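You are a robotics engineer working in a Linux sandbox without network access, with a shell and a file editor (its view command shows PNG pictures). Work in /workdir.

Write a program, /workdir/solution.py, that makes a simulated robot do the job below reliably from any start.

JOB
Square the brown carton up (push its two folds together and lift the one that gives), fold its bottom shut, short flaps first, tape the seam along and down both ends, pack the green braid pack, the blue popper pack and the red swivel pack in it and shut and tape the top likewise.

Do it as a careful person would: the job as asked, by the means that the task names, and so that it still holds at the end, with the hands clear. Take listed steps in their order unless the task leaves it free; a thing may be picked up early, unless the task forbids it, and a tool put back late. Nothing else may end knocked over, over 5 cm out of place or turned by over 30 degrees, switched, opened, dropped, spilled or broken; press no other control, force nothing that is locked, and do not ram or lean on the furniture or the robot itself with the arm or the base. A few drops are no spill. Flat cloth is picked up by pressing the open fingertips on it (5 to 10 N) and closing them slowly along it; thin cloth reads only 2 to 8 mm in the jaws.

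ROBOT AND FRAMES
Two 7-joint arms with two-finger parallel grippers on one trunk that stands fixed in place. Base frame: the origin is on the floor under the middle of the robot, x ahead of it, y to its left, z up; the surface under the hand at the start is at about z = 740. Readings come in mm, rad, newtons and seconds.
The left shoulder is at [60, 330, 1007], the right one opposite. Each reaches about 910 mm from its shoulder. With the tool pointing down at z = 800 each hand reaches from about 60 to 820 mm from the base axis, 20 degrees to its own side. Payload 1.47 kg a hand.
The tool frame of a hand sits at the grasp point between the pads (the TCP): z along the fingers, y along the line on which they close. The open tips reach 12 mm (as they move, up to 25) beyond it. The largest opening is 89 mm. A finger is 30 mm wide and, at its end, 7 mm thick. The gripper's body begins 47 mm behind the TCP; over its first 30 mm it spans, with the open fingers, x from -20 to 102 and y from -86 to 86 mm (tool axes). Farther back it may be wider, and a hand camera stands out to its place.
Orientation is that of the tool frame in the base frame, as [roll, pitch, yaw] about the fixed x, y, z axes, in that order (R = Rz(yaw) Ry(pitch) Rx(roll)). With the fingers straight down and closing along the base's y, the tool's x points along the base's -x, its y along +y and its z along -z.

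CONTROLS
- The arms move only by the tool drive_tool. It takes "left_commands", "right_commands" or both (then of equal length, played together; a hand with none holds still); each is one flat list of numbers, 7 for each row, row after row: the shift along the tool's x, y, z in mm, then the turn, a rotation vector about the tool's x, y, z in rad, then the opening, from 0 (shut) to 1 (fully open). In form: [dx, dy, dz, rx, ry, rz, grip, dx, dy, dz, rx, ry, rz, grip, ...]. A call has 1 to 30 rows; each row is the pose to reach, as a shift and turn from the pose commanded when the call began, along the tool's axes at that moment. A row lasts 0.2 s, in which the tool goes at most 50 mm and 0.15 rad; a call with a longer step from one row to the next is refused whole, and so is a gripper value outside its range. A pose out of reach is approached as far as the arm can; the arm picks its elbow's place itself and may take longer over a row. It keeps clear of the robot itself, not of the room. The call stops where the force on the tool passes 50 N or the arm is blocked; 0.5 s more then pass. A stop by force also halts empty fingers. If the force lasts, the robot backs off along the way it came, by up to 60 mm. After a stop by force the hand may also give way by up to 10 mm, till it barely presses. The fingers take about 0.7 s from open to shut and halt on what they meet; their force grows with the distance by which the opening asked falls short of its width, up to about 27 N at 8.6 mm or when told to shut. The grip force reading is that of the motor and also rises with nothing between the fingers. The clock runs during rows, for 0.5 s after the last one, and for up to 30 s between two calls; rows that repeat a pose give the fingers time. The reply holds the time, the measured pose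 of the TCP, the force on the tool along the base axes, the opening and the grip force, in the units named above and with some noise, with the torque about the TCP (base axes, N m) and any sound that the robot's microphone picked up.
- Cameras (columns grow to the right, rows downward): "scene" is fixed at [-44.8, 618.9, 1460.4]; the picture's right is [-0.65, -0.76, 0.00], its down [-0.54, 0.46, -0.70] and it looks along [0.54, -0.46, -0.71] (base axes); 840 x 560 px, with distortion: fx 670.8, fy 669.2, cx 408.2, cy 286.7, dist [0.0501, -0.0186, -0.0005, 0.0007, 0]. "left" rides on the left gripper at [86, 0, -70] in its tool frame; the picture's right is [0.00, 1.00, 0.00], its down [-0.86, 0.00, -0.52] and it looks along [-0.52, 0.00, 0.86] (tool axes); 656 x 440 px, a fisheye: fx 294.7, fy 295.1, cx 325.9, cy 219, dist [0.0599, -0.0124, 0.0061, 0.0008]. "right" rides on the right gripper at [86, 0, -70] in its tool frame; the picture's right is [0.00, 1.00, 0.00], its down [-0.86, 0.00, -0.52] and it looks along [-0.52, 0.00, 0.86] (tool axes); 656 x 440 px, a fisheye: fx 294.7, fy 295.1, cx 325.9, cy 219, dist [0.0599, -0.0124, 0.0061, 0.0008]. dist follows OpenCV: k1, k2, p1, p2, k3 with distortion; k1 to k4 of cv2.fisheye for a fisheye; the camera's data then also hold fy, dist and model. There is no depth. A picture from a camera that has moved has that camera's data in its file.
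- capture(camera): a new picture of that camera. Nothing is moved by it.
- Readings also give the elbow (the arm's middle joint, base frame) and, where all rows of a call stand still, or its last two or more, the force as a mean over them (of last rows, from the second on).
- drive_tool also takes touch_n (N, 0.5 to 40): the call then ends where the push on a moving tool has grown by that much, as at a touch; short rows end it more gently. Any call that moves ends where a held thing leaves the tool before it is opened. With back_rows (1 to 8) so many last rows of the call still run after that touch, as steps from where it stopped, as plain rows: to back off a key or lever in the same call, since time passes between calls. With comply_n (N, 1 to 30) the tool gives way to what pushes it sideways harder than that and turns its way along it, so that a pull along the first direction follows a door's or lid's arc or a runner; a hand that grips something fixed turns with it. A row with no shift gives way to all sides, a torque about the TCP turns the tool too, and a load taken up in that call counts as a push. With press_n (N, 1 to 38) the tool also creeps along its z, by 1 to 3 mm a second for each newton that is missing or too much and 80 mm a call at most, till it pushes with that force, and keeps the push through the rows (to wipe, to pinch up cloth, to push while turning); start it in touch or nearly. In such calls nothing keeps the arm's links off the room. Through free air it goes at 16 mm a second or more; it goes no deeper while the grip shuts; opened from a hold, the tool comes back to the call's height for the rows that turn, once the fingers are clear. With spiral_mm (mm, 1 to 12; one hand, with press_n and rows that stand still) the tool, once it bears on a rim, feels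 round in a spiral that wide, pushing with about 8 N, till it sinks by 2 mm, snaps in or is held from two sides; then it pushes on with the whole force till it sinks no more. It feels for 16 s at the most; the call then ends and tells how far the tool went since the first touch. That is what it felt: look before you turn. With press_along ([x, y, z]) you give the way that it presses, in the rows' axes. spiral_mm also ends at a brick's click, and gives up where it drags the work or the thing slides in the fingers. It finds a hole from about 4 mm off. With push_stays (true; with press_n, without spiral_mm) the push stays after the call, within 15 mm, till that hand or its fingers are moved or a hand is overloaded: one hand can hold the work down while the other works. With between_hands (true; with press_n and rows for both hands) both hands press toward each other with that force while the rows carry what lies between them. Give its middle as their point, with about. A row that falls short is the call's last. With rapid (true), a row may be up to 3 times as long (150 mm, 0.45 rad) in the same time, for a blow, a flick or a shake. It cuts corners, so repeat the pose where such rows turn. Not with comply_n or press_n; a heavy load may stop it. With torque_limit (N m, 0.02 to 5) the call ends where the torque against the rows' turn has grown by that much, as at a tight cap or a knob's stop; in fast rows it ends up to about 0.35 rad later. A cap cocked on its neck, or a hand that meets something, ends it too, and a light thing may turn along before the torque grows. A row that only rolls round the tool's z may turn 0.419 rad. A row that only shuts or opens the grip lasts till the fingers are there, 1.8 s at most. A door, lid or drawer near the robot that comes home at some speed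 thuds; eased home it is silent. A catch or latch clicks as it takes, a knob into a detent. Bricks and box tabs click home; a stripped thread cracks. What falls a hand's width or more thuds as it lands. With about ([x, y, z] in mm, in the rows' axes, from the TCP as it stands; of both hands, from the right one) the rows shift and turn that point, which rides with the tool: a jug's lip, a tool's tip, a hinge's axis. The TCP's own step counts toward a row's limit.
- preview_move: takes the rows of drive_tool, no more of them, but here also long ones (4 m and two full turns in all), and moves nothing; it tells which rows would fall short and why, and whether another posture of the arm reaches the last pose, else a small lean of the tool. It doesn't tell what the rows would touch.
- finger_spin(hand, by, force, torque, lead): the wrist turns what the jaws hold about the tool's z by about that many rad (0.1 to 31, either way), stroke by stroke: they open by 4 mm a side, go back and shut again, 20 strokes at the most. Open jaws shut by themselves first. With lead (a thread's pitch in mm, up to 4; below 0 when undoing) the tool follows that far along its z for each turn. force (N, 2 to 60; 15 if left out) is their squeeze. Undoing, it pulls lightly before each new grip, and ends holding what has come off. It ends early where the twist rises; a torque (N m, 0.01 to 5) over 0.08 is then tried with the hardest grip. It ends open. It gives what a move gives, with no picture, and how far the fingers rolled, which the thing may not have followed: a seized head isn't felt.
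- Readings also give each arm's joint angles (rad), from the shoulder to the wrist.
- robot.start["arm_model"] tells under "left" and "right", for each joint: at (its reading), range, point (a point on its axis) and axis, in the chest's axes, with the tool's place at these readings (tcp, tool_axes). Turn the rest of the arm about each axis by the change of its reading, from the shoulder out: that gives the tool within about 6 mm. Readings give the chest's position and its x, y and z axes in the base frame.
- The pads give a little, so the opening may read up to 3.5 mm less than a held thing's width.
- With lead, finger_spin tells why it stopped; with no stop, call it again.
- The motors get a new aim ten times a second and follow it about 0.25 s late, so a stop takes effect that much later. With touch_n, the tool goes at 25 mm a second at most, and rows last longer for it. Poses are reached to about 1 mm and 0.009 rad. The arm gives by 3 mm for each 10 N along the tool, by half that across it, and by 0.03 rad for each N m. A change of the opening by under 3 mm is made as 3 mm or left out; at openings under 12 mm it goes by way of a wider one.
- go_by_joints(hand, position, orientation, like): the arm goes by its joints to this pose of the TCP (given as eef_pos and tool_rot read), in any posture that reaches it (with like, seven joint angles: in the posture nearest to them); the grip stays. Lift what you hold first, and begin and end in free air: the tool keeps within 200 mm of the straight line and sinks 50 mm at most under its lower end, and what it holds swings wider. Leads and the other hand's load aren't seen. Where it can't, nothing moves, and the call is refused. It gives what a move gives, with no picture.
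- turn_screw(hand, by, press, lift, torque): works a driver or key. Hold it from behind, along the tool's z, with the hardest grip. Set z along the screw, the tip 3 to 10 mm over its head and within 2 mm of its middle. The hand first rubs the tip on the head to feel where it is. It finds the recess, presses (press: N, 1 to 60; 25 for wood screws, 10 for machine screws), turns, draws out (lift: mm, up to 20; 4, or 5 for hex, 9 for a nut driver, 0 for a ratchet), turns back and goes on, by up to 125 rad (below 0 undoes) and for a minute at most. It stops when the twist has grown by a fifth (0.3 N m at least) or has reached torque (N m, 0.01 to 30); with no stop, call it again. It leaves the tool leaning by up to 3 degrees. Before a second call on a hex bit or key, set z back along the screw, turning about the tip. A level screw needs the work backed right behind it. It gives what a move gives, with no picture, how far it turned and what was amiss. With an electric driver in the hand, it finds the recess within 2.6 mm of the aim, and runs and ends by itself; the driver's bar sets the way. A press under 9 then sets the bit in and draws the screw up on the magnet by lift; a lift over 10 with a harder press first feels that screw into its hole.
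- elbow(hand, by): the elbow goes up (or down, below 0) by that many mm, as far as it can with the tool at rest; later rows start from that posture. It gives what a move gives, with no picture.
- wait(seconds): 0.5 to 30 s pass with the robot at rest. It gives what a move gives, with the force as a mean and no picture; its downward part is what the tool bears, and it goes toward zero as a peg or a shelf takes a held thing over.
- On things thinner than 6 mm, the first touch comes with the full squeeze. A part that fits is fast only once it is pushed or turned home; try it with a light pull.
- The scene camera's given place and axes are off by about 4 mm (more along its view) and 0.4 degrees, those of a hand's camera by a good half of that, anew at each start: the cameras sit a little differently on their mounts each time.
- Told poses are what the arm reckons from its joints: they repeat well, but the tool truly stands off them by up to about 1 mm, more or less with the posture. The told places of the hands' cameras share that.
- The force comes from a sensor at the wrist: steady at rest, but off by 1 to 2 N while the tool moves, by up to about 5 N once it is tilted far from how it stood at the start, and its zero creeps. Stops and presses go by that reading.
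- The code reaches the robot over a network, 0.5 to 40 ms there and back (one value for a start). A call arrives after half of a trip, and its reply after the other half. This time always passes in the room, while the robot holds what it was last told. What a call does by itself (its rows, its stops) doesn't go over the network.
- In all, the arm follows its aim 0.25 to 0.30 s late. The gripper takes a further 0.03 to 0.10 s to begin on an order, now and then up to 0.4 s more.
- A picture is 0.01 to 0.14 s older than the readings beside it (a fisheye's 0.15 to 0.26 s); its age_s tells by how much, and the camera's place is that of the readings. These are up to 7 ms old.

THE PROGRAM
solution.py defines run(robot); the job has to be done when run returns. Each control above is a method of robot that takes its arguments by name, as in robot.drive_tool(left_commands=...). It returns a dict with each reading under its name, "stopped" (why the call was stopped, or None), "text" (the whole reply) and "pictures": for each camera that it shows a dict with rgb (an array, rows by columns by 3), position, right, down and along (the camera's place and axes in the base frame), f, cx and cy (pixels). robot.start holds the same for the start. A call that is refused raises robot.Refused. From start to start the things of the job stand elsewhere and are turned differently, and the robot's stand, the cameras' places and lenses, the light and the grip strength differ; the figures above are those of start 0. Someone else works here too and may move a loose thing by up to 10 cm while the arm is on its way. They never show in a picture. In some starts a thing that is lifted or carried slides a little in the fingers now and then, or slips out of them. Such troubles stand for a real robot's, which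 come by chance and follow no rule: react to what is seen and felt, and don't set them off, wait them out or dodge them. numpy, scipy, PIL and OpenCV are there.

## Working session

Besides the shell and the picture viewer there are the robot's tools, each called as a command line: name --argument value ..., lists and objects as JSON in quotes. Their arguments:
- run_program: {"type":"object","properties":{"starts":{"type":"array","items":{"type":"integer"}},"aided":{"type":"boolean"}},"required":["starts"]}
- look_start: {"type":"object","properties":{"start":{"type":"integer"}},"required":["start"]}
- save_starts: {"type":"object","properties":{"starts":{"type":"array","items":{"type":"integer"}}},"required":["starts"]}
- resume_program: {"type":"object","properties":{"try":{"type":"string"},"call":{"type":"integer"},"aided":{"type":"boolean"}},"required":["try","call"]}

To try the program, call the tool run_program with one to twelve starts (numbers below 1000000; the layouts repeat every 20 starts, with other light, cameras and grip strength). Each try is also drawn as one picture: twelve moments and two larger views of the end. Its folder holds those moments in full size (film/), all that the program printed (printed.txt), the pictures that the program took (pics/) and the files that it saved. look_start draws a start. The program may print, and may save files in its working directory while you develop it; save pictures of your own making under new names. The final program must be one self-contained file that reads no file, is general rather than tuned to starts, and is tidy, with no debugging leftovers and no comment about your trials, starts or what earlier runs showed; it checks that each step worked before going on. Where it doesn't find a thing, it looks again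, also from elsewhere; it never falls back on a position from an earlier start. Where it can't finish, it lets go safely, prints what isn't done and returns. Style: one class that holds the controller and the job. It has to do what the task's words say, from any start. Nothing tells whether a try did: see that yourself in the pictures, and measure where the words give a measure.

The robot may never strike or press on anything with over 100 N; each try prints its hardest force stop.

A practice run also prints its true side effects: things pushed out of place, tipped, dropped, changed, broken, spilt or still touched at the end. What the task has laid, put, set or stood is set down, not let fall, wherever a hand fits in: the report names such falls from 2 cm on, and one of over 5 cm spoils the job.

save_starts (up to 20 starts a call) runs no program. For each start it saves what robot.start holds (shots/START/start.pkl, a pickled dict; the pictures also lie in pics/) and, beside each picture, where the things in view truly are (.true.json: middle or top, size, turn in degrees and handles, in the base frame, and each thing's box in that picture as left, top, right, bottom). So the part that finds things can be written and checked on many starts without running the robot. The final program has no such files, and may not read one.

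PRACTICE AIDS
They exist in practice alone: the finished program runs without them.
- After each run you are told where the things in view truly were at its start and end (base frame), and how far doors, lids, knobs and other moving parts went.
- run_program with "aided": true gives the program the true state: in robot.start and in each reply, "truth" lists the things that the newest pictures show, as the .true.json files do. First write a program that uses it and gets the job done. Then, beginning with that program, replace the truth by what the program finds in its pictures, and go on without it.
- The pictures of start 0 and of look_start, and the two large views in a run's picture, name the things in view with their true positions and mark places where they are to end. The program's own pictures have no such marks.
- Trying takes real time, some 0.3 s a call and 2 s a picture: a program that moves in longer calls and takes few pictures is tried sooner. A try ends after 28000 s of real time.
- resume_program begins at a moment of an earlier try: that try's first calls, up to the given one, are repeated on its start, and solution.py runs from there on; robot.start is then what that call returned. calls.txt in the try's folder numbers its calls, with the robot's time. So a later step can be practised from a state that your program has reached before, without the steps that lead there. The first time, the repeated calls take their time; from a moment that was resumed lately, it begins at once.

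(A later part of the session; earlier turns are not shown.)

```bash
cd /workdir/src; wc -l *.py; cat a_head.py
```

```text
  213 a_head.py
  210 b_motion.py
  103 c_arms.py
  317 d_vision.py
  252 e_job.py
  238 f_tape.py
   53 g_run.py
   16 mk.py
    4 y_final.py
  179 z_dev.py
 1585 total
"""Squares a flat carton, shuts and tapes its bottom, packs three packs in it, shuts and tapes its top.

Lengths are in mm and angles in degrees; poses are 4 x 4 matrices in the base frame.
"""
import itertools
import time
from collections import namedtuple
from contextlib import suppress

import cv2
import numpy as np
from scipy.optimize import least_squares
from scipy.spatial.transform import Rotation

X, Y, Z = np.eye(3)
HANDS = ('left', 'right')
SIDE = {'left': 1, 'right': -1}
OTHER = {'left': 'right', 'right': 'left'}
TABLE = 740.
KNEE, LEAST_SUPPORT = 3., .05
MOUNT_ERROR = np.array([2.5, 2.5, 5, .3, .3, .3])      # how far a hand's camera may be off, in shifts and turns
inv = np.linalg.inv
norm = np.linalg.norm


def sin(angle):
    return np.sin(np.radians(angle))


def cos(angle):
    return np.cos(np.radians(angle))


def unit(v):
    return np.asarray(v, float) / norm(v)


def wrap(angle, period=360):
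    return (angle + period / 2) % period - period / 2


def rot(axis, angle):
    return Rotation.from_rotvec(unit(axis) * np.radians(angle)).as_matrix()


def aim(z, x):
    """The orientation with this z axis and its x axis nearest to x."""
    z = unit(z)
    x = unit(x - z * np.dot(x, z))
    return np.column_stack([x, np.cross(z, x), z])


def pose(p, R=np.eye(3)):
    T = np.eye(4)
    T[:3, :3], T[:3, 3] = R, p
    return T


def small_poses(rows):
    """Poses from rows of three shifts and three turns."""
    rows = np.reshape(rows, (-1, 6))
    poses = np.tile(np.eye(4), (len(rows), 1, 1))
    poses[:, :3, :3], poses[:, :3, 3] = Rotation.from_rotvec(np.radians(rows[:, 3:])).as_matrix(), rows[:, :3]
    return poses


def flat_pose(x, y, yaw, z=TABLE):
    return pose([x, y, z], rot(Z, yaw))


def heading(T):
    return np.degrees(np.arctan2(T[1, 0], T[0, 0]))


def shift(v, T):
    return pose(v) @ T


def place(T, points):
    return np.asarray(points, float) @ T[:3, :3].T + T[:3, 3]


def touching(point, R, spot=(0, 0, 25)):
    """The pose that puts a spot of the tool (the tip of the shut fingers) on a point."""
    return pose(point - R @ spot, R)


def viewing(camera, target, up):
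    """The pose in which the hand's camera looks from one point at another."""
    R = aim(np.subtract(target, camera), up) @ aim([-.516, 0, .857], X).T
    return touching(camera, R, (86, 0, -70))


def blend(A, B, t):
    turn = Rotation.from_matrix(A[:3, :3].T @ B[:3, :3]).as_rotvec()
    return pose(A[:3, 3] + t * (B[:3, 3] - A[:3, 3]), A[:3, :3] @ Rotation.from_rotvec(t * turn).as_matrix())


def steps_between(A, B, step, turn):
    angle = np.degrees(Rotation.from_matrix(A[:3, :3].T @ B[:3, :3]).magnitude())
    return max(1, int(np.ceil(max(norm(B[:3, 3] - A[:3, 3]) / step, angle / turn) - 1e-6)))


def refine(way, step, turn):
    """The same way through poses that lie at most a step and a turn apart."""
    poses = [way[0]]
    for A, B in zip(way, way[1:]):
        n = steps_between(A, B, step, turn)
        poses += [blend(A, B, k / n) for k in range(1, n + 1)]
    return poses


def moved(A, B):
    """One measure of shift and turn on the table."""
    return norm((A - B)[:2, 3]) + 2 * abs(wrap(heading(A) - heading(B), 180))


def outline(T, size):
    """Points round the foot of a block."""
    corners = np.array([[1, 1, 0], [-1, 1, 0], [-1, -1, 0], [1, -1, 0]]) * size / 2
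    return place(T, np.linspace(corners, np.roll(corners, 1, 0), 60).reshape(-1, 3))


def carried(T, balls):
    return np.hstack([place(T, balls[:, :3]), balls[:, 3:]])


def gap(balls, others):
    """The least distance from each set of balls to other balls."""
    return (norm(balls[:, :, None, :3] - others[..., :3], axis=3) - balls[:, :, None, 3] - others[..., 3]).min((1, 2), initial=999)


UPRIGHT = aim(-Z, X)        # fingers down, camera toward x
NOTHING = np.zeros((0, 4))

# Balls (x, y, z, radius) that fill the gripper, in the tool frame.
GRIPPER_BALLS = np.array([[0, 0, -247, 50], [0, 0, -185, 42], [0, 0, -120, 48], [0, 28, -70, 32], [0, -28, -70, 32],
                          [90, 0, -82, 20], [-42, 0, -99, 22]], float)

# The mast between the arms, with its head.
MAST_BALLS = np.array([[-100, 0, z, 35] for z in range(800, 1500, 70)] + [[-80, 0, 1540, 60], [-10, 0, 1530, 60]], float)

# The flat carton: its two folds, from the middle of its lower long wall, and the angle of its end walls.
LEFT_FOLD, RIGHT_FOLD, FLAT = 120., -289., 2.
# The squared carton, from its middle: x across the seam, y along it, z toward the top.
HALF_WIDTH, HALF_LENGTH, HALF_HEIGHT = 88.3, 123.3, 52.3
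SHORT_HINGE, SHORT_FLAP = np.array([0, 120., 46.5]), 85.
LONG_HINGE, LONG_FLAP = np.array([86., 0, 50.5]), 86.
MIDDLE_HEIGHT = {0: 52.3, 90: 88., 180: 136., 270: 88.}     # over the table, by its roll about the seam's axis
TAPING_YAW = -30.

# The tape gun as it lies: x from the handle to the head, z up from its middle plane.
GUN_LEVEL, HANDLE_WIDTH = TABLE + 29, 24.
ROLLER, ROLLER_RADIUS = np.array([142., -50, 0]), 12.5
GUN_GRASP = pose([-52, -17, 3], aim([sin(42), 0, -cos(42)], X))
STEEP_GRASP = pose([-56, -17, 6], aim([sin(12), 0, -cos(12)], X))
GUN_BALLS = np.array([[142, -50, 0, 26], [100, -30, 0, 30], [36, 11, 0, 58], [-50, -17, 0, 20], [-95, -17, 0, 20],
                      [-138, -17, 0, 20]], float)

BOARD, BOARD_SIZE = TABLE + 14, (170, 280, 14)
PACKS = {'green': (85, 52, 30), 'blue': (135, 42, 32), 'red': (72, 48, 26)}
FINGER_ROOM, FLOOR = 21., 7.6
# Each pack's berth: the hand's turn and place in the carton, and how far the pack's middle lies ahead of the fingers.
BERTHS = {'green': (90, 0, -54, -20), 'blue': (0, -24, 13, 22), 'red': (-90, 0, 57, -24)}


# A colour: weights of the logarithms of red, green and blue, and their least sum.
COLOURS = {'brown': ((1, 0, -1), .25), 'white': ((-1, 0, 1), -.3), 'green': ((-.6, 1, -.4), .2), 'blue': ((-.6, -.4, 1), .3),
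           'red': ((1, -1, 0), .6)}
# Edges (two ends each) and faces (a corner and two sides each) of a colour.
Shape = namedtuple('Shape', 'edges faces colour')


def block(size, colour, at=(0, 0, 0)):
    """A block that stands on a point."""
    sides, corner = np.diag(size), np.subtract(at, [size[0] / 2, size[1] / 2, 0])
    edges, faces = [], []
    for k in range(3):
        a, b, c = np.roll(sides, k, 0)
        edges += [[corner + i * b + j * c, corner + a + i * b + j * c] for i in (0, 1) for j in (0, 1)]
        faces += [[corner + i * a, b, c] for i in (0, 1)]
    return Shape(edges, faces, colour)


def circle(x, y, z, radius, count=24):
    points = [[x + radius * cos(a), y + radius * sin(a), z] for a in np.linspace(0, 360, count + 1)]
    return list(zip(points, points[1:]))


def gun_shape():
    edges, faces, colour = block((128, 23, 20), 'red', (-89, -17, -8))
    rings = circle(36, 11, 24, 54.5) + circle(36, 11, 24, 37) + circle(36, 11, 30, 14, 12) + circle(142, -50, 25, 12, 8)
    return Shape(edges + rings, faces + [[[9, -16, 24], 54 * X, 54 * Y]], colour)


def carton_shape(roll, wall, flaps):
    """The carton over the point of the table under its middle, by the angles of its walls and flaps."""
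    across, along = 3.5 + 85 * sin(wall), np.array([0, 121.5 + 2 * sin(wall), 0])
    front = np.array([across, 85 * cos(wall), 0])
    walls = ((-front - along, front - along), (front + along, along - front), (along - front, -front - along), (front - along, front + along))
    edges, faces = [], []
    for k, (a, b) in enumerate(walls):
        run, height = unit(b - a), (SHORT_HINGE if k < 2 else LONG_HINGE)[2] * Z
        edges.append([a - 47 * Z, a + 47 * Z])
        faces.append([a - height, b - a, 2 * height])
        for end, angles in flaps.items():
            hinge = end * (height + 1.5 * sin(angles[k]) * Z)
            c, d = a + hinge + 3 * run, b + hinge - 3 * run
            flap = (85.5 + 2 * sin(angles[k])) * (end * Z * cos(angles[k]) + np.cross(Z, run) * sin(angles[k]))
            edges += [[c, d], [c, c + flap], [d, d + flap]] + [[c + flap, d + flap]] * int(angles[k] < 85)
            faces.append([c, d - c, flap])
    R, middle = rot(Y, roll), (across if roll % 180 else MIDDLE_HEIGHT[roll]) * Z
    return Shape(np.array(edges) @ R.T + middle, np.array(faces) @ R.T + [middle, 0 * Z, 0 * Z], 'brown')
```

```bash
cd /workdir/src; cat d_vision.py
```

```text
    # ------------------------------------------------------------------ pictures

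    def picture(self, hand):
        return self.call('capture', camera=hand)['pictures'][hand]

    def look(self, hand, target):
        """A picture from a hand at rest, with its edges and the part that the robot hides in front of a target."""
        time.sleep(.4)
        view = dict(self.picture(hand), hand=hand, evidence={})
        view['told'] = pose(view['position'], np.transpose([view['right'], view['down'], view['along']]))
        view['camera'], view['rays'] = view['told'] @ self.mount[hand], self.rays(view)
        view['range'], half = norm(target - view['position']), self.state[hand + '_opening'] / 2
        own = [[x, side * (half + out), z - (z > 0) * half ** 2 / 170, radius] for side in (-1, 1)
               for x, out, z, radius in ((9, 4, 17, 13), (0, 4, 14, 16), (0, 6, 0, 17), (0, 9, -18, 20), (0, 17, -42, 24))]
        own += [[0, y, -75, 42] for y in (-50, -25, 0, 25, 50)]
        other = self.arm_balls(OTHER[hand])
        other = other[norm(other[:, :3] - view['position'], axis=1) < view['range']]
        view['clear'] = view['rays'][..., 2] > cos(61)
        for *centre, radius in carried(inv(view['camera']), np.vstack([carried(self.at(hand), np.array(own)), other])):
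            view['clear'] &= view['rays'] @ centre < np.sqrt(max(np.dot(centre, centre) - radius ** 2, 0))
        view['edges'] = self.edge_maps(view)
        light = np.log(cv2.GaussianBlur(view['rgb'].astype(np.float32), None, 1) + 6)
        view['tint'] = light - np.median(light[-20:, 250:400], (0, 1))      # the gripper's body is grey
        return view

    @staticmethod
    def bent(view, angle):
        """How far from the picture's middle, in focal lengths, the fisheye shows what lies at an angle (rad) to its axis."""
        k, square = np.float32(view['dist']), angle * angle
        return angle * (1 + square * (k[0] + square * (k[1] + square * (k[2] + square * k[3]))))

    def rays(self, view):
        """Each pixel's line of sight, along the camera's axes."""
        rows, columns = np.indices(view['rgb'].shape[:2])
        u, v = (columns - view['cx']) / view['f'], (rows - view['cy']) / view['fy']
        radius, angles = np.hypot(u, v) + 1e-9, np.linspace(0, 1.5, 300)
        angle = np.interp(radius, self.bent(view, angles), angles)
        return np.dstack([u / radius * np.sin(angle), v / radius * np.sin(angle), np.cos(angle)]).astype(np.float32)

    def pixels(self, view, x, y, z):
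        """The columns and rows of points given along the camera's axes."""
        radius = np.sqrt(x * x + y * y) + 1e-6
        scale = self.bent(view, np.minimum(np.arctan2(radius, z), 1.5)) / radius
        return view['cx'] + view['f'] * scale * x, view['cy'] + view['fy'] * scale * y

    def sample(self, view, image, points):
        """An image's values at points of the room."""
        u, v = self.pixels(view, *place(inv(view['camera']), points).T[:, None].astype(np.float32))
        return cv2.remap(image.astype(np.float32), u, v, cv2.INTER_LINEAR)[0]

    def calibrate(self, views):
        """Corrects how the cameras sit on the hands, so that the lines of sight to spots seen twice meet."""
        sift, pairs = cv2.SIFT_create(1200, contrastThreshold=.015), []
        for view in views:
            spots, view['looks'] = sift.detectAndCompute(cv2.cvtColor(view['rgb'], cv2.COLOR_RGB2GRAY), view['clear'].astype(np.uint8))
            spots = np.float32([[spot.pt for spot in spots]]) - .25
            rays = cv2.remap(view['rays'], spots, None, cv2.INTER_LINEAR)[0].astype(float)
            view['spots'] = rays / norm(rays, axis=1, keepdims=True)
        for a, b in itertools.combinations(views, 2):
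            alike = [(best.queryIdx, best.trainIdx) for best, second in cv2.BFMatcher().knnMatch(a['looks'], b['looks'], 2)
                     if best.distance < .8 * second.distance]
            if len(alike) > 15 and norm(a['position'] - b['position']) > 60:
                pairs.append((a, b, a['spots'][np.transpose(alike)[0]], b['spots'][np.transpose(alike)[1]]))

        def misses(errors):
            self.mount = dict(zip(HANDS, small_poses(errors.reshape(2, 6) * MOUNT_ERROR)))
            for view in views:
                view['camera'] = view['told'] @ self.mount[view['hand']]
            angles = []
            for a, b, A, B in pairs:
                A, B, base = A @ a['camera'][:3, :3].T, B @ b['camera'][:3, :3].T, unit((b['camera'] - a['camera'])[:3, 3])
                angles.append(np.cross(A, B) @ base / np.sqrt(2.001 - (A @ base) ** 2 - (B @ base) ** 2))
            return np.concatenate(angles)
        errors = np.zeros(12)
        for scale in (.006, .0015) if pairs else ():
            fair = np.abs(misses(errors)) < 5 * scale
            errors = least_squares(lambda errors: np.append(misses(errors)[fair] / scale, errors), errors, loss='cauchy').x
            misses(errors)

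    # ------------------------------------------------------------------ shapes in pictures

    @staticmethod
    def edge_maps(view):
        """For eight directions, how clearly an edge of brightness or colour runs through each pixel."""
        red, green, blue = np.moveaxis(np.log(view['rgb'].astype(np.float32) + 15), 2, 0)
        image = cv2.GaussianBlur(np.dstack([(red + green + blue) / 3, red - blue, 2 * (red - green)]), None, .7)
        slopes, maps = [cv2.Sobel(image, -1, 1 - k, k) for k in (0, 1)], []
        rows, columns = np.mgrid[-7:8, -7:8]
        for angle in np.arange(8) * 22.5:
            c, s = float(cos(angle)), float(sin(angle))
            streak = np.exp(-((c * columns + s * rows) / 5) ** 2 - ((c * rows - s * columns) / .7) ** 2)
            maps.append(norm(cv2.filter2D(c * slopes[1] - s * slopes[0], -1, streak / streak.sum()), axis=2))
        maps = np.dstack(maps)
        return maps / (maps + np.float32(KNEE * np.median(maps[view['clear']])))

    @staticmethod
    def coloured(view, colour):
        weights, least = COLOURS[colour]
        return cv2.morphologyEx((view['tint'] @ weights > least).astype(np.float32), cv2.MORPH_CLOSE, np.ones((7, 7)))

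    def evidence(self, view, colour, blur):
        """The edge maps less their surroundings and, as a ninth map, the colour; all widened by a blur in mm."""
        if (colour, blur) not in view['evidence']:
            sigma = max(.5, blur * view['f'] / view['range'])
            edges = cv2.GaussianBlur(view['edges'], None, sigma) - cv2.GaussianBlur(view['edges'], None, 4 + 2 * sigma)
            maps = np.dstack([edges, cv2.GaussianBlur(self.coloured(view, colour), None, sigma) - .7])
            view['evidence'][colour, blur] = np.pad(maps * view['clear'][..., None], ((1, 1), (1, 1), (0, 0))).astype(np.float16)
        return view['evidence'][colour, blur]

    @staticmethod
    def marks(view, shape, T, spacing):
        """Points on the edges and faces that a shape shows to the camera: their places, directions (none on faces) and weights."""
        edges, faces, camera = np.array(shape.edges, float), np.array(shape.faces, float), place(inv(T), view['camera'][:3, 3])
        lengths = norm(edges[:, 1] - edges[:, 0], axis=1)
        counts = np.ceil(lengths / spacing).astype(int)
        owner, share = np.repeat(np.arange(len(edges)), counts), np.concatenate([(np.arange(n) + .5) / n for n in counts])
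        runs = (edges[:, 1] - edges[:, 0])[owner]
        points, runs = edges[owner, 0] + share[:, None] * runs, runs / lengths[owner, None]
        weights = (lengths / counts)[owner] * norm(np.cross(runs, points - camera), axis=1) / norm(points - camera, axis=1)
        normals = np.cross(faces[:, 1], faces[:, 2])
        patches = np.array(list(itertools.product([1], (.15, .5, .85), (.15, .5, .85)))) @ faces
        areas = np.abs(((patches - camera) * normals[:, None]).sum(2)) / norm(patches - camera, axis=2) / 9
        points, runs = np.vstack([points, *patches]), np.vstack([runs, *0 * patches])
        weights = np.append(weights, areas * weights.sum() / areas.sum() / 4)
        into = inv(np.stack([faces[:, 1], faces[:, 2], normals / norm(normals, axis=1, keepdims=True)], 2))
        near, far = np.einsum('fij,fj->fi', into, camera - faces[:, 0]), np.einsum('fij,pfj->pfi', into, points[:, None] - faces[:, 0])
        behind = far[..., 2] * np.sign(near[:, 2]) < -1.5
        through = near[:, :2] + (far[..., :2] - near[:, :2]) * (near[:, 2] / np.where(behind, near[:, 2] - far[..., 2], 1))[..., None]
        seen = ~(behind & (np.abs(through - .5) < .501).all(2)).any(1)
        return points[seen], runs[seen], weights[seen]

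    def match(self, view, colour, marks, poses, blur):
        """For each pose and mark, how well the picture bears it out."""
        points, runs, weights = marks
        poses = (inv(view['camera']) @ poses)[:, :3].astype(np.float32)
        local = poses[..., :3] @ points.T.astype(np.float32) + poses[..., 3:]
        u, v = self.pixels(view, *local.transpose(1, 0, 2))
        ahead = self.pixels(view, *(local + poses[..., :3] @ runs.T.astype(np.float32)).transpose(1, 0, 2))
        layer = np.where(runs.any(1), np.rint(np.arctan2(ahead[1] - v, ahead[0] - u) * (8 / np.pi)).astype(int) % 8, 8)
        maps = self.evidence(view, colour, blur)
        return maps[np.clip(v + 1.5, 0, len(maps) - 1).astype(int), np.clip(u + 1.5, 0, maps.shape[1] - 1).astype(int), layer] * weights

    def score(self, views, shape, T, blur=1.5):
        """How well the pictures bear out a shape at a pose."""
        return sum(self.match(view, shape.colour, self.marks(view, shape, T, 6), T[None], blur).sum() for view in views)

    def support(self, views, shape, T):
        """The score per length of the edges that the pictures could show."""
        shown = .25 * sum(norm(np.subtract(*edge)) for edge in shape.edges)
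        for view in views:
            points, runs, weights = self.marks(view, shape, T, 6)
            shown += self.sample(view, view['clear'], place(T, points)) @ (weights * runs.any(1))
        return self.score(views, shape, T, 1) / shown

    def fit(self, views, shape, start, spread):
        """The pose of a shape that suits the pictures best, within a spread (three shifts, three turns) of a start."""
        size = np.ptp(np.reshape(shape.edges, (-1, 3)), axis=0).max()
        chance, spread, per_mm = np.random.default_rng(0), np.array(spread, float), np.repeat([.8, 100 / size], 3)
        blurs = [blur for blur in (10, 6, 3) if blur < spread.max() / 8] + [1.5, 1.5, 1.5]
        count = int(np.clip(3 * np.prod(np.maximum(spread / per_mm / blurs[0], 1)), 600, 40000))
        tries, best = chance.uniform(-1, 1, (count, 6)) * spread, start
        for stage, blur in enumerate(blurs):
            poses, scores = start @ small_poses(tries), 0
            for view in views:
                marks = self.marks(view, shape, best, size / (9 if len(tries) > 2000 else 25))
                scores = scores + np.concatenate([self.match(view, shape.colour, marks, poses[k:k + 1000], blur).sum(1)
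                                                  for k in range(0, len(poses), 1000)])
            order = np.argsort(-scores)
            if stage == len(blurs) - 1:
                return start @ small_poses(tries[order[:20]].mean(0))[0]
            kept = tries[order[:60 >> stage if stage < len(blurs) - 2 else 1]]
            best, jitter = poses[order[0]], chance.normal(0, 1, (600, 6)) * np.minimum(spread, blur * per_mm)
            tries = np.vstack([kept, np.resize(kept, (600, 6)) + jitter])

    # ------------------------------------------------------------------ finding

    def seek(self, views, name, guesses, reach, turn):
        """Of some guesses (a shape and a pose each), the one that suits best after a search round it: its number and pose."""
        poses = [self.fit(views, shape, T, (*reach, 0, 0, 0, turn)) for shape, T in guesses]
        best = np.argmax([self.score(views, shape, T) for (shape, _), T in zip(guesses, poses)])
        if self.support(views, guesses[best][0], poses[best]) < LEAST_SUPPORT:
            raise RuntimeError(f'the {name} is not found')
        return best, poses[best]

    def survey(self, attempt=0):
        """Looks over the table from above, at each attempt from elsewhere, and finds the things on it."""
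        views, first = [], self.spot is None
        for hand, y in (('right', -150), ('left', 300)):
            side, aside = SIDE[hand], 60 * (attempt % 3)
            sights = [([390, y + 140 * side, 1230], [500, y - 140 * side, TABLE], Z),
                      ([470, y + 90 * side, 1260], [480, y + 60 * side, TABLE], rot(Z, 70 * side)[:, 0])] * first
            sights += [([360 + aside, y + 60 * side, 1250], [560, y + 60 * side, TABLE], X), ([480, y + aside * side, 1300], [500, y, TABLE], X)]
            self.nudge(hand, max(1120 - self.at(hand)[2, 3], 0) * Z, loose=True)
            if self.load[hand] is None:
                self.grip[hand] = 1
                for camera, target, up in sights:
                    self.travel(hand, [viewing(camera, target, up)])
                    views.append(self.look(hand, np.array(target)))
        if first:
            self.calibrate(views)
            views = views[2:4] + views[6:]
        self.find_things(views)

    def find_things(self, views):
        states = [(90, FLAT)] if self.spot is None else self.likely_states()
        start = flat_pose(510, 150, 0) if self.spot is None else self.box
        best, self.box = self.seek(views, 'carton', [(carton_shape(*state, self.flaps), start) for state in states], (200, 220), 45)
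        self.roll, self.wall = states[best]
        if self.load['left'] is None:
            self.gun = self.seek(views[-2:], 'tape gun', [(gun_shape(), flat_pose(540, 500, 0, GUN_LEVEL))], (220, 250), 60)[1]
        if self.load['right'] is None and len(self.packed) < len(PACKS):
            self.board = self.seek(views[:2], 'board', [(block(BOARD_SIZE, 'white'), flat_pose(500, -230, 0))], (220, 220), 90)[1]
            for colour in [colour for colour in PACKS if colour not in self.packed]:
                self.seek_pack(views[:2], colour, self.board, 230)
        if self.spot is None:
            rim = Shape([[-300 * Y, 300 * Y]], [[-300 * Y, 30 * X, 600 * Y]], 'brown')
            edge = self.fit(views, rim, flat_pose(self.box[0, 3] - 200, 100, 0), (120, 0, 0, 0, 0, 2))[0, 3]
            x, y = self.box[:2, 3]
            self.spot, self.back = np.array([max(edge + 135, min(x - 30, 450)), np.clip(110, y - 50, y + 20)]), (x + 150, y)

    def likely_states(self):
        """The rolls and wall angles that a failed step may have left the carton with."""
        if self.roll == 90 and not self.flaps[-1].any():
            return [(90, wall) for wall in (FLAT, 15, 30, 45, 60, 75, 90, 105)] + [(180, 90)]
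        return [((self.roll + turn) % 360, 90) for turn in ((0,) if self.packed else (0, -90, 90))]

    def find_box(self, hands=HANDS):
        """Like the other finders, gives how far the thing was from where it was thought to be."""
        known = self.box
        self.seek_box(hands)
        return moved(known, self.box)

    def seek_box(self, hands):
        views = [self.look(hand, np.append(self.box[:2, 3], (TABLE + 2 * self.carton_top()) / 3)) for hand in hands]
        shape = carton_shape(self.roll, self.wall, self.flaps)
        near, far = (self.fit(views, shape, self.box, (reach, reach, 0, 0, 0, turn)) for reach, turn in ((12, 4), (110, 25)))
        found = near if self.score(views, shape, near) > .8 * self.score(views, shape, far) else far
        if self.support(views, shape, found) < LEAST_SUPPORT:
            raise RuntimeError('the carton is not found')
        self.box = found
        return views

    def watch(self, hands=HANDS, measure=False):
        """Looks at the carton from over its ends; may measure its walls or its upper flaps, too. Gives the pictures."""
        middle = np.append(self.box[:2, 3], self.carton_top())
        for hand in hands:
            turn, self.grip[hand] = rot(Z, heading(self.box)), 1
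            sight = viewing(middle + turn @ [-30, 220 * SIDE[hand], 270], middle - 110 * Z, Z)
            if steps_between(self.aimed[hand], sight, 25, 6) > 1:
                self.travel(hand, [sight])
        views = self.seek_box(hands)
        if measure:
            self.measure_wall(views) if self.roll == 90 else self.measure_flaps(views)
            self.box = self.fit(views, carton_shape(self.roll, self.wall, self.flaps), self.box, (8, 8, 0, 0, 0, 2))
        return views

    def measure_wall(self, views):
        guesses = [(wall, self.box @ pose(85 * (cos(wall) - cos(self.wall)) * Y)) for wall in np.arange(max(self.wall - 20, FLAT), self.wall + 20)]
        self.wall, self.box = max(guesses, key=lambda guess: self.score(views, carton_shape(90, guess[0], self.flaps), guess[1]))

    def measure_flaps(self, views):
        flaps = self.flaps[self.upper_end()]
        for k in (2, 3, 0, 1):
            if k > 1 or flaps[2:].max() < 25:
                scores, expected = {}, flaps[k]
                for angle in range(0, 91, 3):
                    flaps[k] = angle
                    scores[angle] = self.score(views, carton_shape(self.roll, 90, self.flaps), self.box, 2) - min(abs(angle - expected), 30) / 3
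                flaps[k] = max(scores, key=scores.get)

    def tape_contrast(self, views):
        """How much more orange than the card beside it the seam is: at places along it and on both end walls."""
        contrasts = []
        for y, z in ((-HALF_LENGTH, -24), (-100, 0), (-50, 0), (0, 0), (50, 0), (100, 0), (HALF_LENGTH, -24)):
            view = views[0 if y > 0 else 1]
            points = [[x, y + step * (z == 0), z + step * (z < 0)] for x in (-10, -5, 5, 10, -50, -42, 42, 50) for step in range(-6, 7, 2)]
            on, beside = np.median(self.sample(view, view['tint'] @ [1, 0, -1], place(self.lid(), points)).reshape(2, -1), 1)
            contrasts.append(on - beside)
        return np.array(contrasts)

    def find_gun(self):
        known = self.gun
        self.gun = self.seek([self.look('left', known[:3, 3])], 'tape gun', [(gun_shape(), known)], (110, 110), 40)[1]
        return moved(known, self.gun)

    def check_gun(self):
        """Measures how the gun sits in the fingers."""
        known = self.at('left') @ inv(self.gun_grasp)
        views = [self.look('left', place(known, [36, 11, 24]))]
        gun = self.fit(views, gun_shape(), known, (14, 1, 10, 0, 10, 0))
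        if self.support(views, gun_shape(), gun) < LEAST_SUPPORT:
            raise RuntimeError('the tape gun is not seen in the fingers')
        self.gun_grasp = inv(gun) @ self.at('left')
        self.taken_from['left'] = self.gun @ self.gun_grasp

    def on_board(self, T, inset):
        return (np.abs(place(inv(self.board), T[:3, 3])) < np.divide(BOARD_SIZE, 2) - inset)[:2].all()

    def seek_pack(self, views, colour, near, reach):
        for level in (BOARD, TABLE):
            guess = block(PACKS[colour], colour), flat_pose(*near[:2, 3], 0, level)
            self.packs[colour] = self.seek(views, colour + ' pack', [guess], (reach, reach), 90)[1]
            if self.on_board(self.packs[colour], -5):
                break

    def find_pack(self, colour):
        """Finds a pack, and the board and the other packs if they are in sight."""
        known = self.packs[colour]
        views = [self.look('right', known[:3, 3])]
        with suppress(RuntimeError):
            self.board = self.seek(views, 'board', [(block(BOARD_SIZE, 'white'), self.board)], (110, 110), 30)[1]
        self.seek_pack(views, colour, known, 110)
        for other in [other for other in self.packs if other != colour]:
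            with suppress(RuntimeError):
                self.seek_pack(views, other, self.packs[other], 110)
        return moved(known, self.packs[colour])
```

```bash
cd /workdir/src; cat b_motion.py c_arms.py
```

```text
class CartonPacker:
    """The controller of both arms and the job. A step that fails raises RuntimeError."""

    def __init__(self, robot):
        self.robot = robot
        self.state = dict(robot.start)
        self.arm_model = robot.start['arm_model']
        self.chest = np.array(robot.start['chest position'], float)
        self.aimed = {hand: self.at(hand) for hand in HANDS}
        self.grip = {hand: 1. for hand in HANDS}
        self.load = {hand: None for hand in HANDS}            # balls that fill what a hand holds
        self.mount = {hand: np.eye(4) for hand in HANDS}      # corrects the told pose of a hand's camera
        self.spot, self.back = None, (550, 150)               # where to work; where the free part of the table ends
        self.box = self.gun = self.board = None               # poses on the table
        self.roll, self.wall = 90, FLAT
        self.flaps = {end: np.zeros(4) for end in (-1, 1)}    # bottom and top: two short flaps, two long ones
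        self.packs, self.packed, self.taped = {}, [], []
        self.gun_grasp, self.gun_home, self.taken_from = GUN_GRASP, None, {}

    # ------------------------------------------------------------------ readings and moves

    def call(self, control, **arguments):
        reply = getattr(self.robot, control)(**arguments)
        self.state.update(reply)
        return reply

    def at(self, hand):
        return pose(self.state[hand + '_eef_pos'], Rotation.from_euler('xyz', self.state[hand + '_tool_rot']).as_matrix())

    def joints(self, hand):
        return np.array(self.state[hand + '_joint angles'], float)

    def force(self, hand):
        return np.array(self.state[hand + '_ft_force'], float)

    def row(self, hand, T):
        T = inv(self.aimed[hand]) @ T
        return [*T[:3, 3].tolist(), *Rotation.from_matrix(T[:3, :3]).as_rotvec().tolist(), float(self.grip[hand])]

    def drive(self, ways, step=40, turn=8, rest=0, loose=False, **options):
        """Moves hands together, each through its poses; a loose move may fall short. Gives True if a touch ended it."""
        hands, rows = list(ways), []
        ways = [[self.aimed[hand], *np.reshape(ways[hand], (-1, 4, 4))] for hand in hands]
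        for legs in zip(*[zip(way, way[1:]) for way in ways]):
            n = max(steps_between(A, B, step, turn) for A, B in legs)
            rows += [[blend(A, B, k / n) for A, B in legs] for k in range(1, n + 1)]
        rows += rows[-1:] * rest
        while rows:
            commands = {hand + '_commands': [v for row in rows[:30] for v in self.row(hand, row[i])] for i, hand in enumerate(hands)}
            reply = self.call('drive_tool', **commands, **options)
            stop = reply['stopped'] or ('out of reach' if 'out of reach' in reply['text'] else '')
            if not stop:
                self.aimed.update(zip(hands, rows[:30][-1]))
                rows = rows[30:]
                continue
            self.aimed.update({hand: self.at(hand) for hand in hands})
            if 'as much as was asked' in reply['text']:
                return True
            if loose and stop == 'out of reach':
                break
            if 'left the tool' not in stop or any(self.load[hand] is not None for hand in hands):
                raise RuntimeError('a move was stopped: ' + stop)
            nearest = np.argmin([norm(row[0][:3, 3] - self.aimed[hands[0]][:3, 3]) for row in rows[:30]])
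            rows = rows[min(nearest + 1, len(rows) - 1):]
            return self.drive({hand: [row[i] for row in rows] for i, hand in enumerate(hands)}, step, turn, 0, loose, **options)
        return False

    def nudge(self, hand, by, **options):
        return self.drive({hand: shift(by, self.aimed[hand])}, **options)

    def set_grip(self, **openings):
        self.grip.update(openings)
        self.drive({hand: self.aimed[hand] for hand in openings}, rest=1)

    def pushing(self, hand, direction, zero):
        return (zero - self.force(hand)) @ direction

    def push(self, hand, direction, force, reach, zero=None, give=.6):
        """Goes on along a direction until the hand pushes with a force. Gives False if it meets nothing."""
        zero = self.force(hand) if zero is None else zero
        end = shift(reach * direction, self.aimed[hand])
        if self.pushing(hand, direction, zero) < 2:
            self.drive({hand: end}, step=2.5, touch_n=2.5)
        for _ in range(12):
            missing = force - self.pushing(hand, direction, zero)
            if abs(missing) < .8 + force / 20:
                return True
            if (self.at(hand) - end)[:3, 3] @ direction > -.5 and missing > 0:
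                return False
            self.nudge(hand, np.clip(give * missing, -6, 6) * direction, step=3, rest=1)
        return False

    def press(self, hand, force):
        """Presses down from where the hand is; the push stays till it moves again."""
        self.drive({hand: self.aimed[hand]}, rest=8, press_n=force, press_along=(-self.aimed[hand][2, :3]).tolist(), push_stays=True)

    def travel(self, hand, way, obstacles=NOTHING):
        """Brings a hand through free air to the start of a way, in a posture that suits the whole way."""
        around = self.arm_balls(OTHER[hand])
        others, self.aimed[hand] = np.vstack([around, obstacles]), self.at(hand)
        cost, passed = self.follow(hand, self.joints(hand)[None], [self.aimed[hand], way[0]], around)
        straight = max(cost[0], self.follow(hand, passed[:, -1], way, others)[0][0])
        if not (self.free(hand, passed, around)[0] and self.in_reach(hand, way)):
            straight = np.inf
        if straight > .9:
            costs, passed = self.postures(hand, way, others)
            targets = passed[:, 0]
            for attempt in range(10):
                best = np.argmin(costs + .06 * np.abs(targets - self.joints(hand)).sum(1))
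                if costs[best] > straight - .3:
                    break
                if costs[best] > 12 or attempt == 9:
                    raise RuntimeError(f'the {hand} arm finds no way')
                route = self.route(hand, targets[best], around, attempt)
                if route:
                    if self.swing(hand, route) and self.in_reach(hand, way):
                        break
                    straight = np.inf
                costs = costs + (np.abs(targets - targets[best]).max(1) < .4)
        self.drive({hand: way[0]})

    def in_reach(self, hand, way):
        rows = [v for T in way for v in self.row(hand, T)]
        return 'fall short' not in self.robot.preview_move(**{hand + '_commands': rows})['text']

    def swing(self, hand, route):
        """Goes through postures by the joints. Gives False if the robot refuses or picks another posture."""
        for posture in route:
            (p,), (R,) = self.forward(hand, posture[None])[:2]
            try:
                reply = self.call('go_by_joints', hand=hand, position=p.tolist(), like=posture.tolist(),
                                  orientation=Rotation.from_matrix(R).as_euler('xyz').tolist())
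            except self.robot.Refused:
                return False
            self.aimed[hand] = self.at(hand)
            if reply['stopped']:
                raise RuntimeError('a move was stopped: ' + reply['stopped'])
            if np.abs(self.joints(hand) - posture).max() > .4:
                return False
        return True

    def approach(self, plan, look, obstacles=NOTHING):
        """Brings the hands to the start of their planned ways and looks again, until the thing has stayed where it was."""
        for _ in range(4):
            for hand, way in plan().items():
                self.travel(hand, way, obstacles)
            if look() < 12:
                return plan()
        raise RuntimeError('a thing is not where it was seen')

    def grasp(self, hand, plan, look, width):
        """Follows a thing down to the second pose of the planned way and shuts the fingers on it. Gives the way."""
        for _ in range(4):
            way = self.approach(plan, look)[hand]
            self.drive({hand: shift(35 * Z, way[1])})
            if look() < 12:
                break
            self.drive({hand: way[0]})
        else:
            raise RuntimeError('a thing is not where it was seen')
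        way = plan()[hand]
        self.drive({hand: shift(30 * Z, way[1])})
        if self.drive({hand: way[1]}, step=5, touch_n=7):
            raise RuntimeError('the fingers did not get round the thing')
        self.set_grip(**{hand: 0 if hand == 'left' else (width - 6) / 89})
        if abs(self.state[hand + '_opening'] - width + 1.5) > 3:
            raise RuntimeError('the thing is not in the fingers')
        self.taken_from[hand] = way[1]
        return way

    def put_back(self, hand):
        """Sets what a hand holds down where it was taken from."""
        self.travel(hand, [shift(260 * Z, self.taken_from[hand]), self.taken_from[hand]])
        if hand == 'left':
            self.check_gun()
        home = self.taken_from[hand]
        self.drive({hand: shift(14 * Z, home)}, step=25, rest=1)
        if not self.push(hand, -Z, 4, 30):
            raise RuntimeError('nothing was felt under the thing')
        self.load[hand] = None
        self.set_grip(**{hand: min(1, (self.state[hand + '_opening'] + 30) / 89)})
        self.nudge(hand, -40 * home[:3, 2], step=10)
        self.nudge(hand, 150 * Z + 25 * home[:3, 2], loose=True)

    def drag(self, hand, on_top, by, look):
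        """Presses the fingertips on a thing and draws it along; on_top gives the hand's pose for that."""
        def plan():
            return {hand: [shift(v, on_top()) for v in (175 * Z, 15 * Z, by + 15 * Z, by + 175 * Z)]}
        way = self.approach(plan, look)[hand]
        self.drive({hand: way[1]})
        if not self.push(hand, -Z, 9, 25):
            raise RuntimeError('a thing was not felt under the fingers')
        self.nudge(hand, by, step=5)
        self.drive({hand: way[2:]}, step=20)
        look()

    def back_off(self):
        """Lifts the hands clear after a failure, with what they still hold."""
        self.call('wait', seconds=1)
        for hand in HANDS:
            self.aimed[hand], opening = self.at(hand), self.state[hand + '_opening']
            if opening < 89 * self.grip[hand] + 2:
                self.load[hand] = None
            elif self.load[hand] is None:
                self.set_grip(**{hand: min(1, (opening + 8) / 89)})
        for lift, backward in ((12, 1), (300, 0)):
            self.drive({hand: shift(np.clip(1080 - T[2, 3], 0, lift) * (Z - backward * T[:3, 2]), T) for hand, T in self.aimed.items()},
                       step=lift / 20 + 3, loose=True)

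    # ------------------------------------------------------------------ arm postures

    def forward(self, hand, Q):
        """For rows of joint angles: the tool's place and axes, and each joint's point and axis."""
        model, n = self.arm_model[hand], len(Q)
        R, t = np.tile(np.eye(3), (n, 1, 1)), np.tile(self.chest, (n, 1))
        points, axes = np.zeros((2, n, 7, 3))
        for j in range(7):
            axis, point = unit(model['axis'][j]), np.array(model['point'][j])
            points[:, j], axes[:, j] = R @ point + t, R @ axis
            K, angle = np.cross(np.eye(3), axis), (Q[:, j] - model['at'][j])[:, None, None]
            R = R @ (np.eye(3) + np.sin(angle) * K + (1 - np.cos(angle)) * (K @ K))
            t = points[:, j] - R @ point
        return R @ np.array(model['tcp']) + t, R @ np.array(model['tool_axes']).T, points, axes

    def solve(self, hand, T, Q, rounds):
        """Moves rows of joint angles toward a pose by least steps, as the arm does; also gives what is left."""
        low, high = np.array(self.arm_model[hand]['range']).T
        for k in range(rounds + 1):
            p, R, points, axes = self.forward(hand, Q)
            error = np.hstack([(T[:3, 3] - p) / 300, Rotation.from_matrix(T[:3, :3] @ R.transpose(0, 2, 1)).as_rotvec()])
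            if k == rounds:
                return Q, np.abs(error).max(1)
            J = np.concatenate([np.cross(axes, p[:, None] - points) / 300, axes], 2)
            step = (J @ np.linalg.solve(J.transpose(0, 2, 1) @ J + .001 * np.eye(6), error[..., None]))[..., 0]
            Q = np.clip(Q + step * np.minimum(1, .4 / (np.abs(step).max(1, keepdims=True) + 1e-9)), low, high)

    def balls(self, hand, Q):
        """Balls that fill the arm from the upper arm to the fingers, and its load, for rows of joint angles."""
        p, R, points, axes = self.forward(hand, Q)
        shoulder, upper, elbow, wrist = (points[:, j] for j in (1, 2, 3, 4))
        along = axes[:, 4] * np.sign(np.sum(axes[:, 4] * (wrist - elbow), 1, keepdims=True))
        centres = [shoulder + t * (upper - shoulder) for t in (.35, .7)] + [elbow]
        centres += [wrist - back * along for back in (280, 200, 130, 65, 0)]
        fingers = [[0, side * 42 * self.grip[hand], -8, 20] for side in (-1, 1)]
        held = np.vstack([GRIPPER_BALLS, fingers, NOTHING if self.load[hand] is None else self.load[hand]])
        centres = np.concatenate([np.stack(centres, 1), p[:, None] + held[:, :3] @ R.transpose(0, 2, 1)], 1)
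        radii = np.concatenate([[62, 62, 68, 56, 52, 52, 55, 55], held[:, 3]])
        return np.concatenate([centres, np.broadcast_to(radii[:, None], (len(Q), len(radii), 1))], 2)

    def arm_balls(self, hand):
        return self.balls(hand, self.joints(hand)[None])[0]

    def own_gap(self, hand, balls):
        """How far the wrist, the hand and its load keep from the arm's own base and upper arm."""
        base = np.array([[self.chest[0] + 60, 330 * SIDE[hand], z, 70] for z in (820, 910, 1000)])
        return np.minimum(gap(balls[:, 6:], base), gap(balls[:, 8:], balls[:, None, :3]))

    def strain(self, hand, Q, others):
        """How bad postures are: near a joint's end, twisted, folded tight, low, or near the robot or other balls."""
        low, high = np.array(self.arm_model[hand]['range']).T
        balls = self.balls(hand, Q)
        cost = 10 * np.maximum(.3 - np.minimum(Q - low, high - Q).min(1), 0)
        cost += np.maximum(np.abs(Q[:, [0, 2]]) - 1.8, 0) @ [2, 1] + np.maximum(-Q[:, 5] - .5, 0) / 2
        cost += 3 * np.maximum(.75 - Q[:, 3], 0) + 5 * np.maximum(Q[:, 3] - 2.7, 0)
        cost += np.maximum(1200 - balls[:, 2, 2], 0) / 300 + np.maximum(TABLE + 150 - (balls[:, :8, 2] - balls[:, :8, 3]).min(1), 0) / 40
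        for distance, margin in ((gap(balls, MAST_BALLS), 50), (self.own_gap(hand, balls), 30),
                                 (gap(balls[:, :10], others), 70), (gap(balls[:, 10:], others), 12)):
            cost += np.maximum(margin - distance, 0) / 30
        return cost

    def follow(self, hand, Q, way, others):
        """Follows a way from several postures: the worst strain of each, and the postures passed."""
        worst, passed = np.zeros(len(Q)), []
        for T in refine(way, 45, 10):
            before, (Q, error) = Q, self.solve(hand, T, Q, 3)
            cost = self.strain(hand, Q, others) + 200 * np.maximum(error - .004, 0)
            worst = np.maximum(worst, cost + 10 * np.maximum(np.abs(Q - before).max(1) - .4, 0))
            passed.append(Q)
        return worst, np.stack(passed, 1)

    def postures(self, hand, way, others):
        """Postures at the start of a way: their worst strain along it and the postures they pass, best first."""
        seeds = np.random.default_rng(0).uniform([-2, -1.2, -2, .8, -2.6, -1.2, -2.6], [2, 1.2, 2, 2.6, 2.6, 2.4, 2.6], (150, 7))
        seeds[:40] = self.joints(hand) + (seeds[:40] - seeds.mean(0)) / 2
        Q, error = self.solve(hand, way[0], seeds, 25)
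        cost, passed = self.follow(hand, Q[error < max(.003, error.min() + 1e-6)], way, others)
        order = np.argsort(cost)
        return cost[order], passed[order]

    def free(self, hand, paths, around):
        """Whether paths of postures keep their distance from everything, or at least as much as their ends do."""
        Q = paths.reshape(-1, 7)
        balls = self.balls(hand, Q)
        x, y, z, radius = np.moveaxis(balls, 2, 0)
        behind = np.maximum.reduce([self.back[0] + .3 * (z - TABLE) - x, np.abs(y - self.back[1]) - 290, z - 1040]) - radius
        aside = np.minimum.reduce([800 - np.abs(y), x + 200, 1650 - z])
        spare = np.array([(z - radius).min(1) - TABLE - 85, behind.min(1), aside.min(1), self.carton_gap(balls) - 30, gap(balls, around) - 25,
                          gap(balls, MAST_BALLS) - 15, self.own_gap(hand, balls) - 10, 300 * (2.8 - Q[:, 3])])
        spare = np.minimum(spare, 0).reshape(-1, *paths.shape[:2])
        return (spare.min(2) > spare[..., [0, -1]].min(2) - 6).all(0)

    def route(self, hand, target, around, attempt):
        """Postures that lead through free air to a target, by a detour if need be; none if there is no such route."""
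        here, (low, high) = self.joints(hand), np.array(self.arm_model[hand]['range']).T
        aside = np.random.default_rng(attempt).normal(0, 1, (600, 7)) * np.linspace(.1 * attempt, 1.3, 600)[:, None]
        vias = np.clip((here + target) / 2 + aside, low + .25, high - .25)
        for via in np.split(vias[np.argsort(norm(vias - here, axis=1) + norm(vias - target, axis=1))], 30):
            paths = np.concatenate([np.linspace(here, via, 24, axis=1), np.linspace(via, target, 24, axis=1)], 1)
            for middle in via[self.free(hand, paths, around)]:
                return [q for a, b in ((here, middle), (middle, target)) for q in np.linspace(a, b, int(np.abs(b - a).max() / .8) + 2)[1:]]
        return []
```

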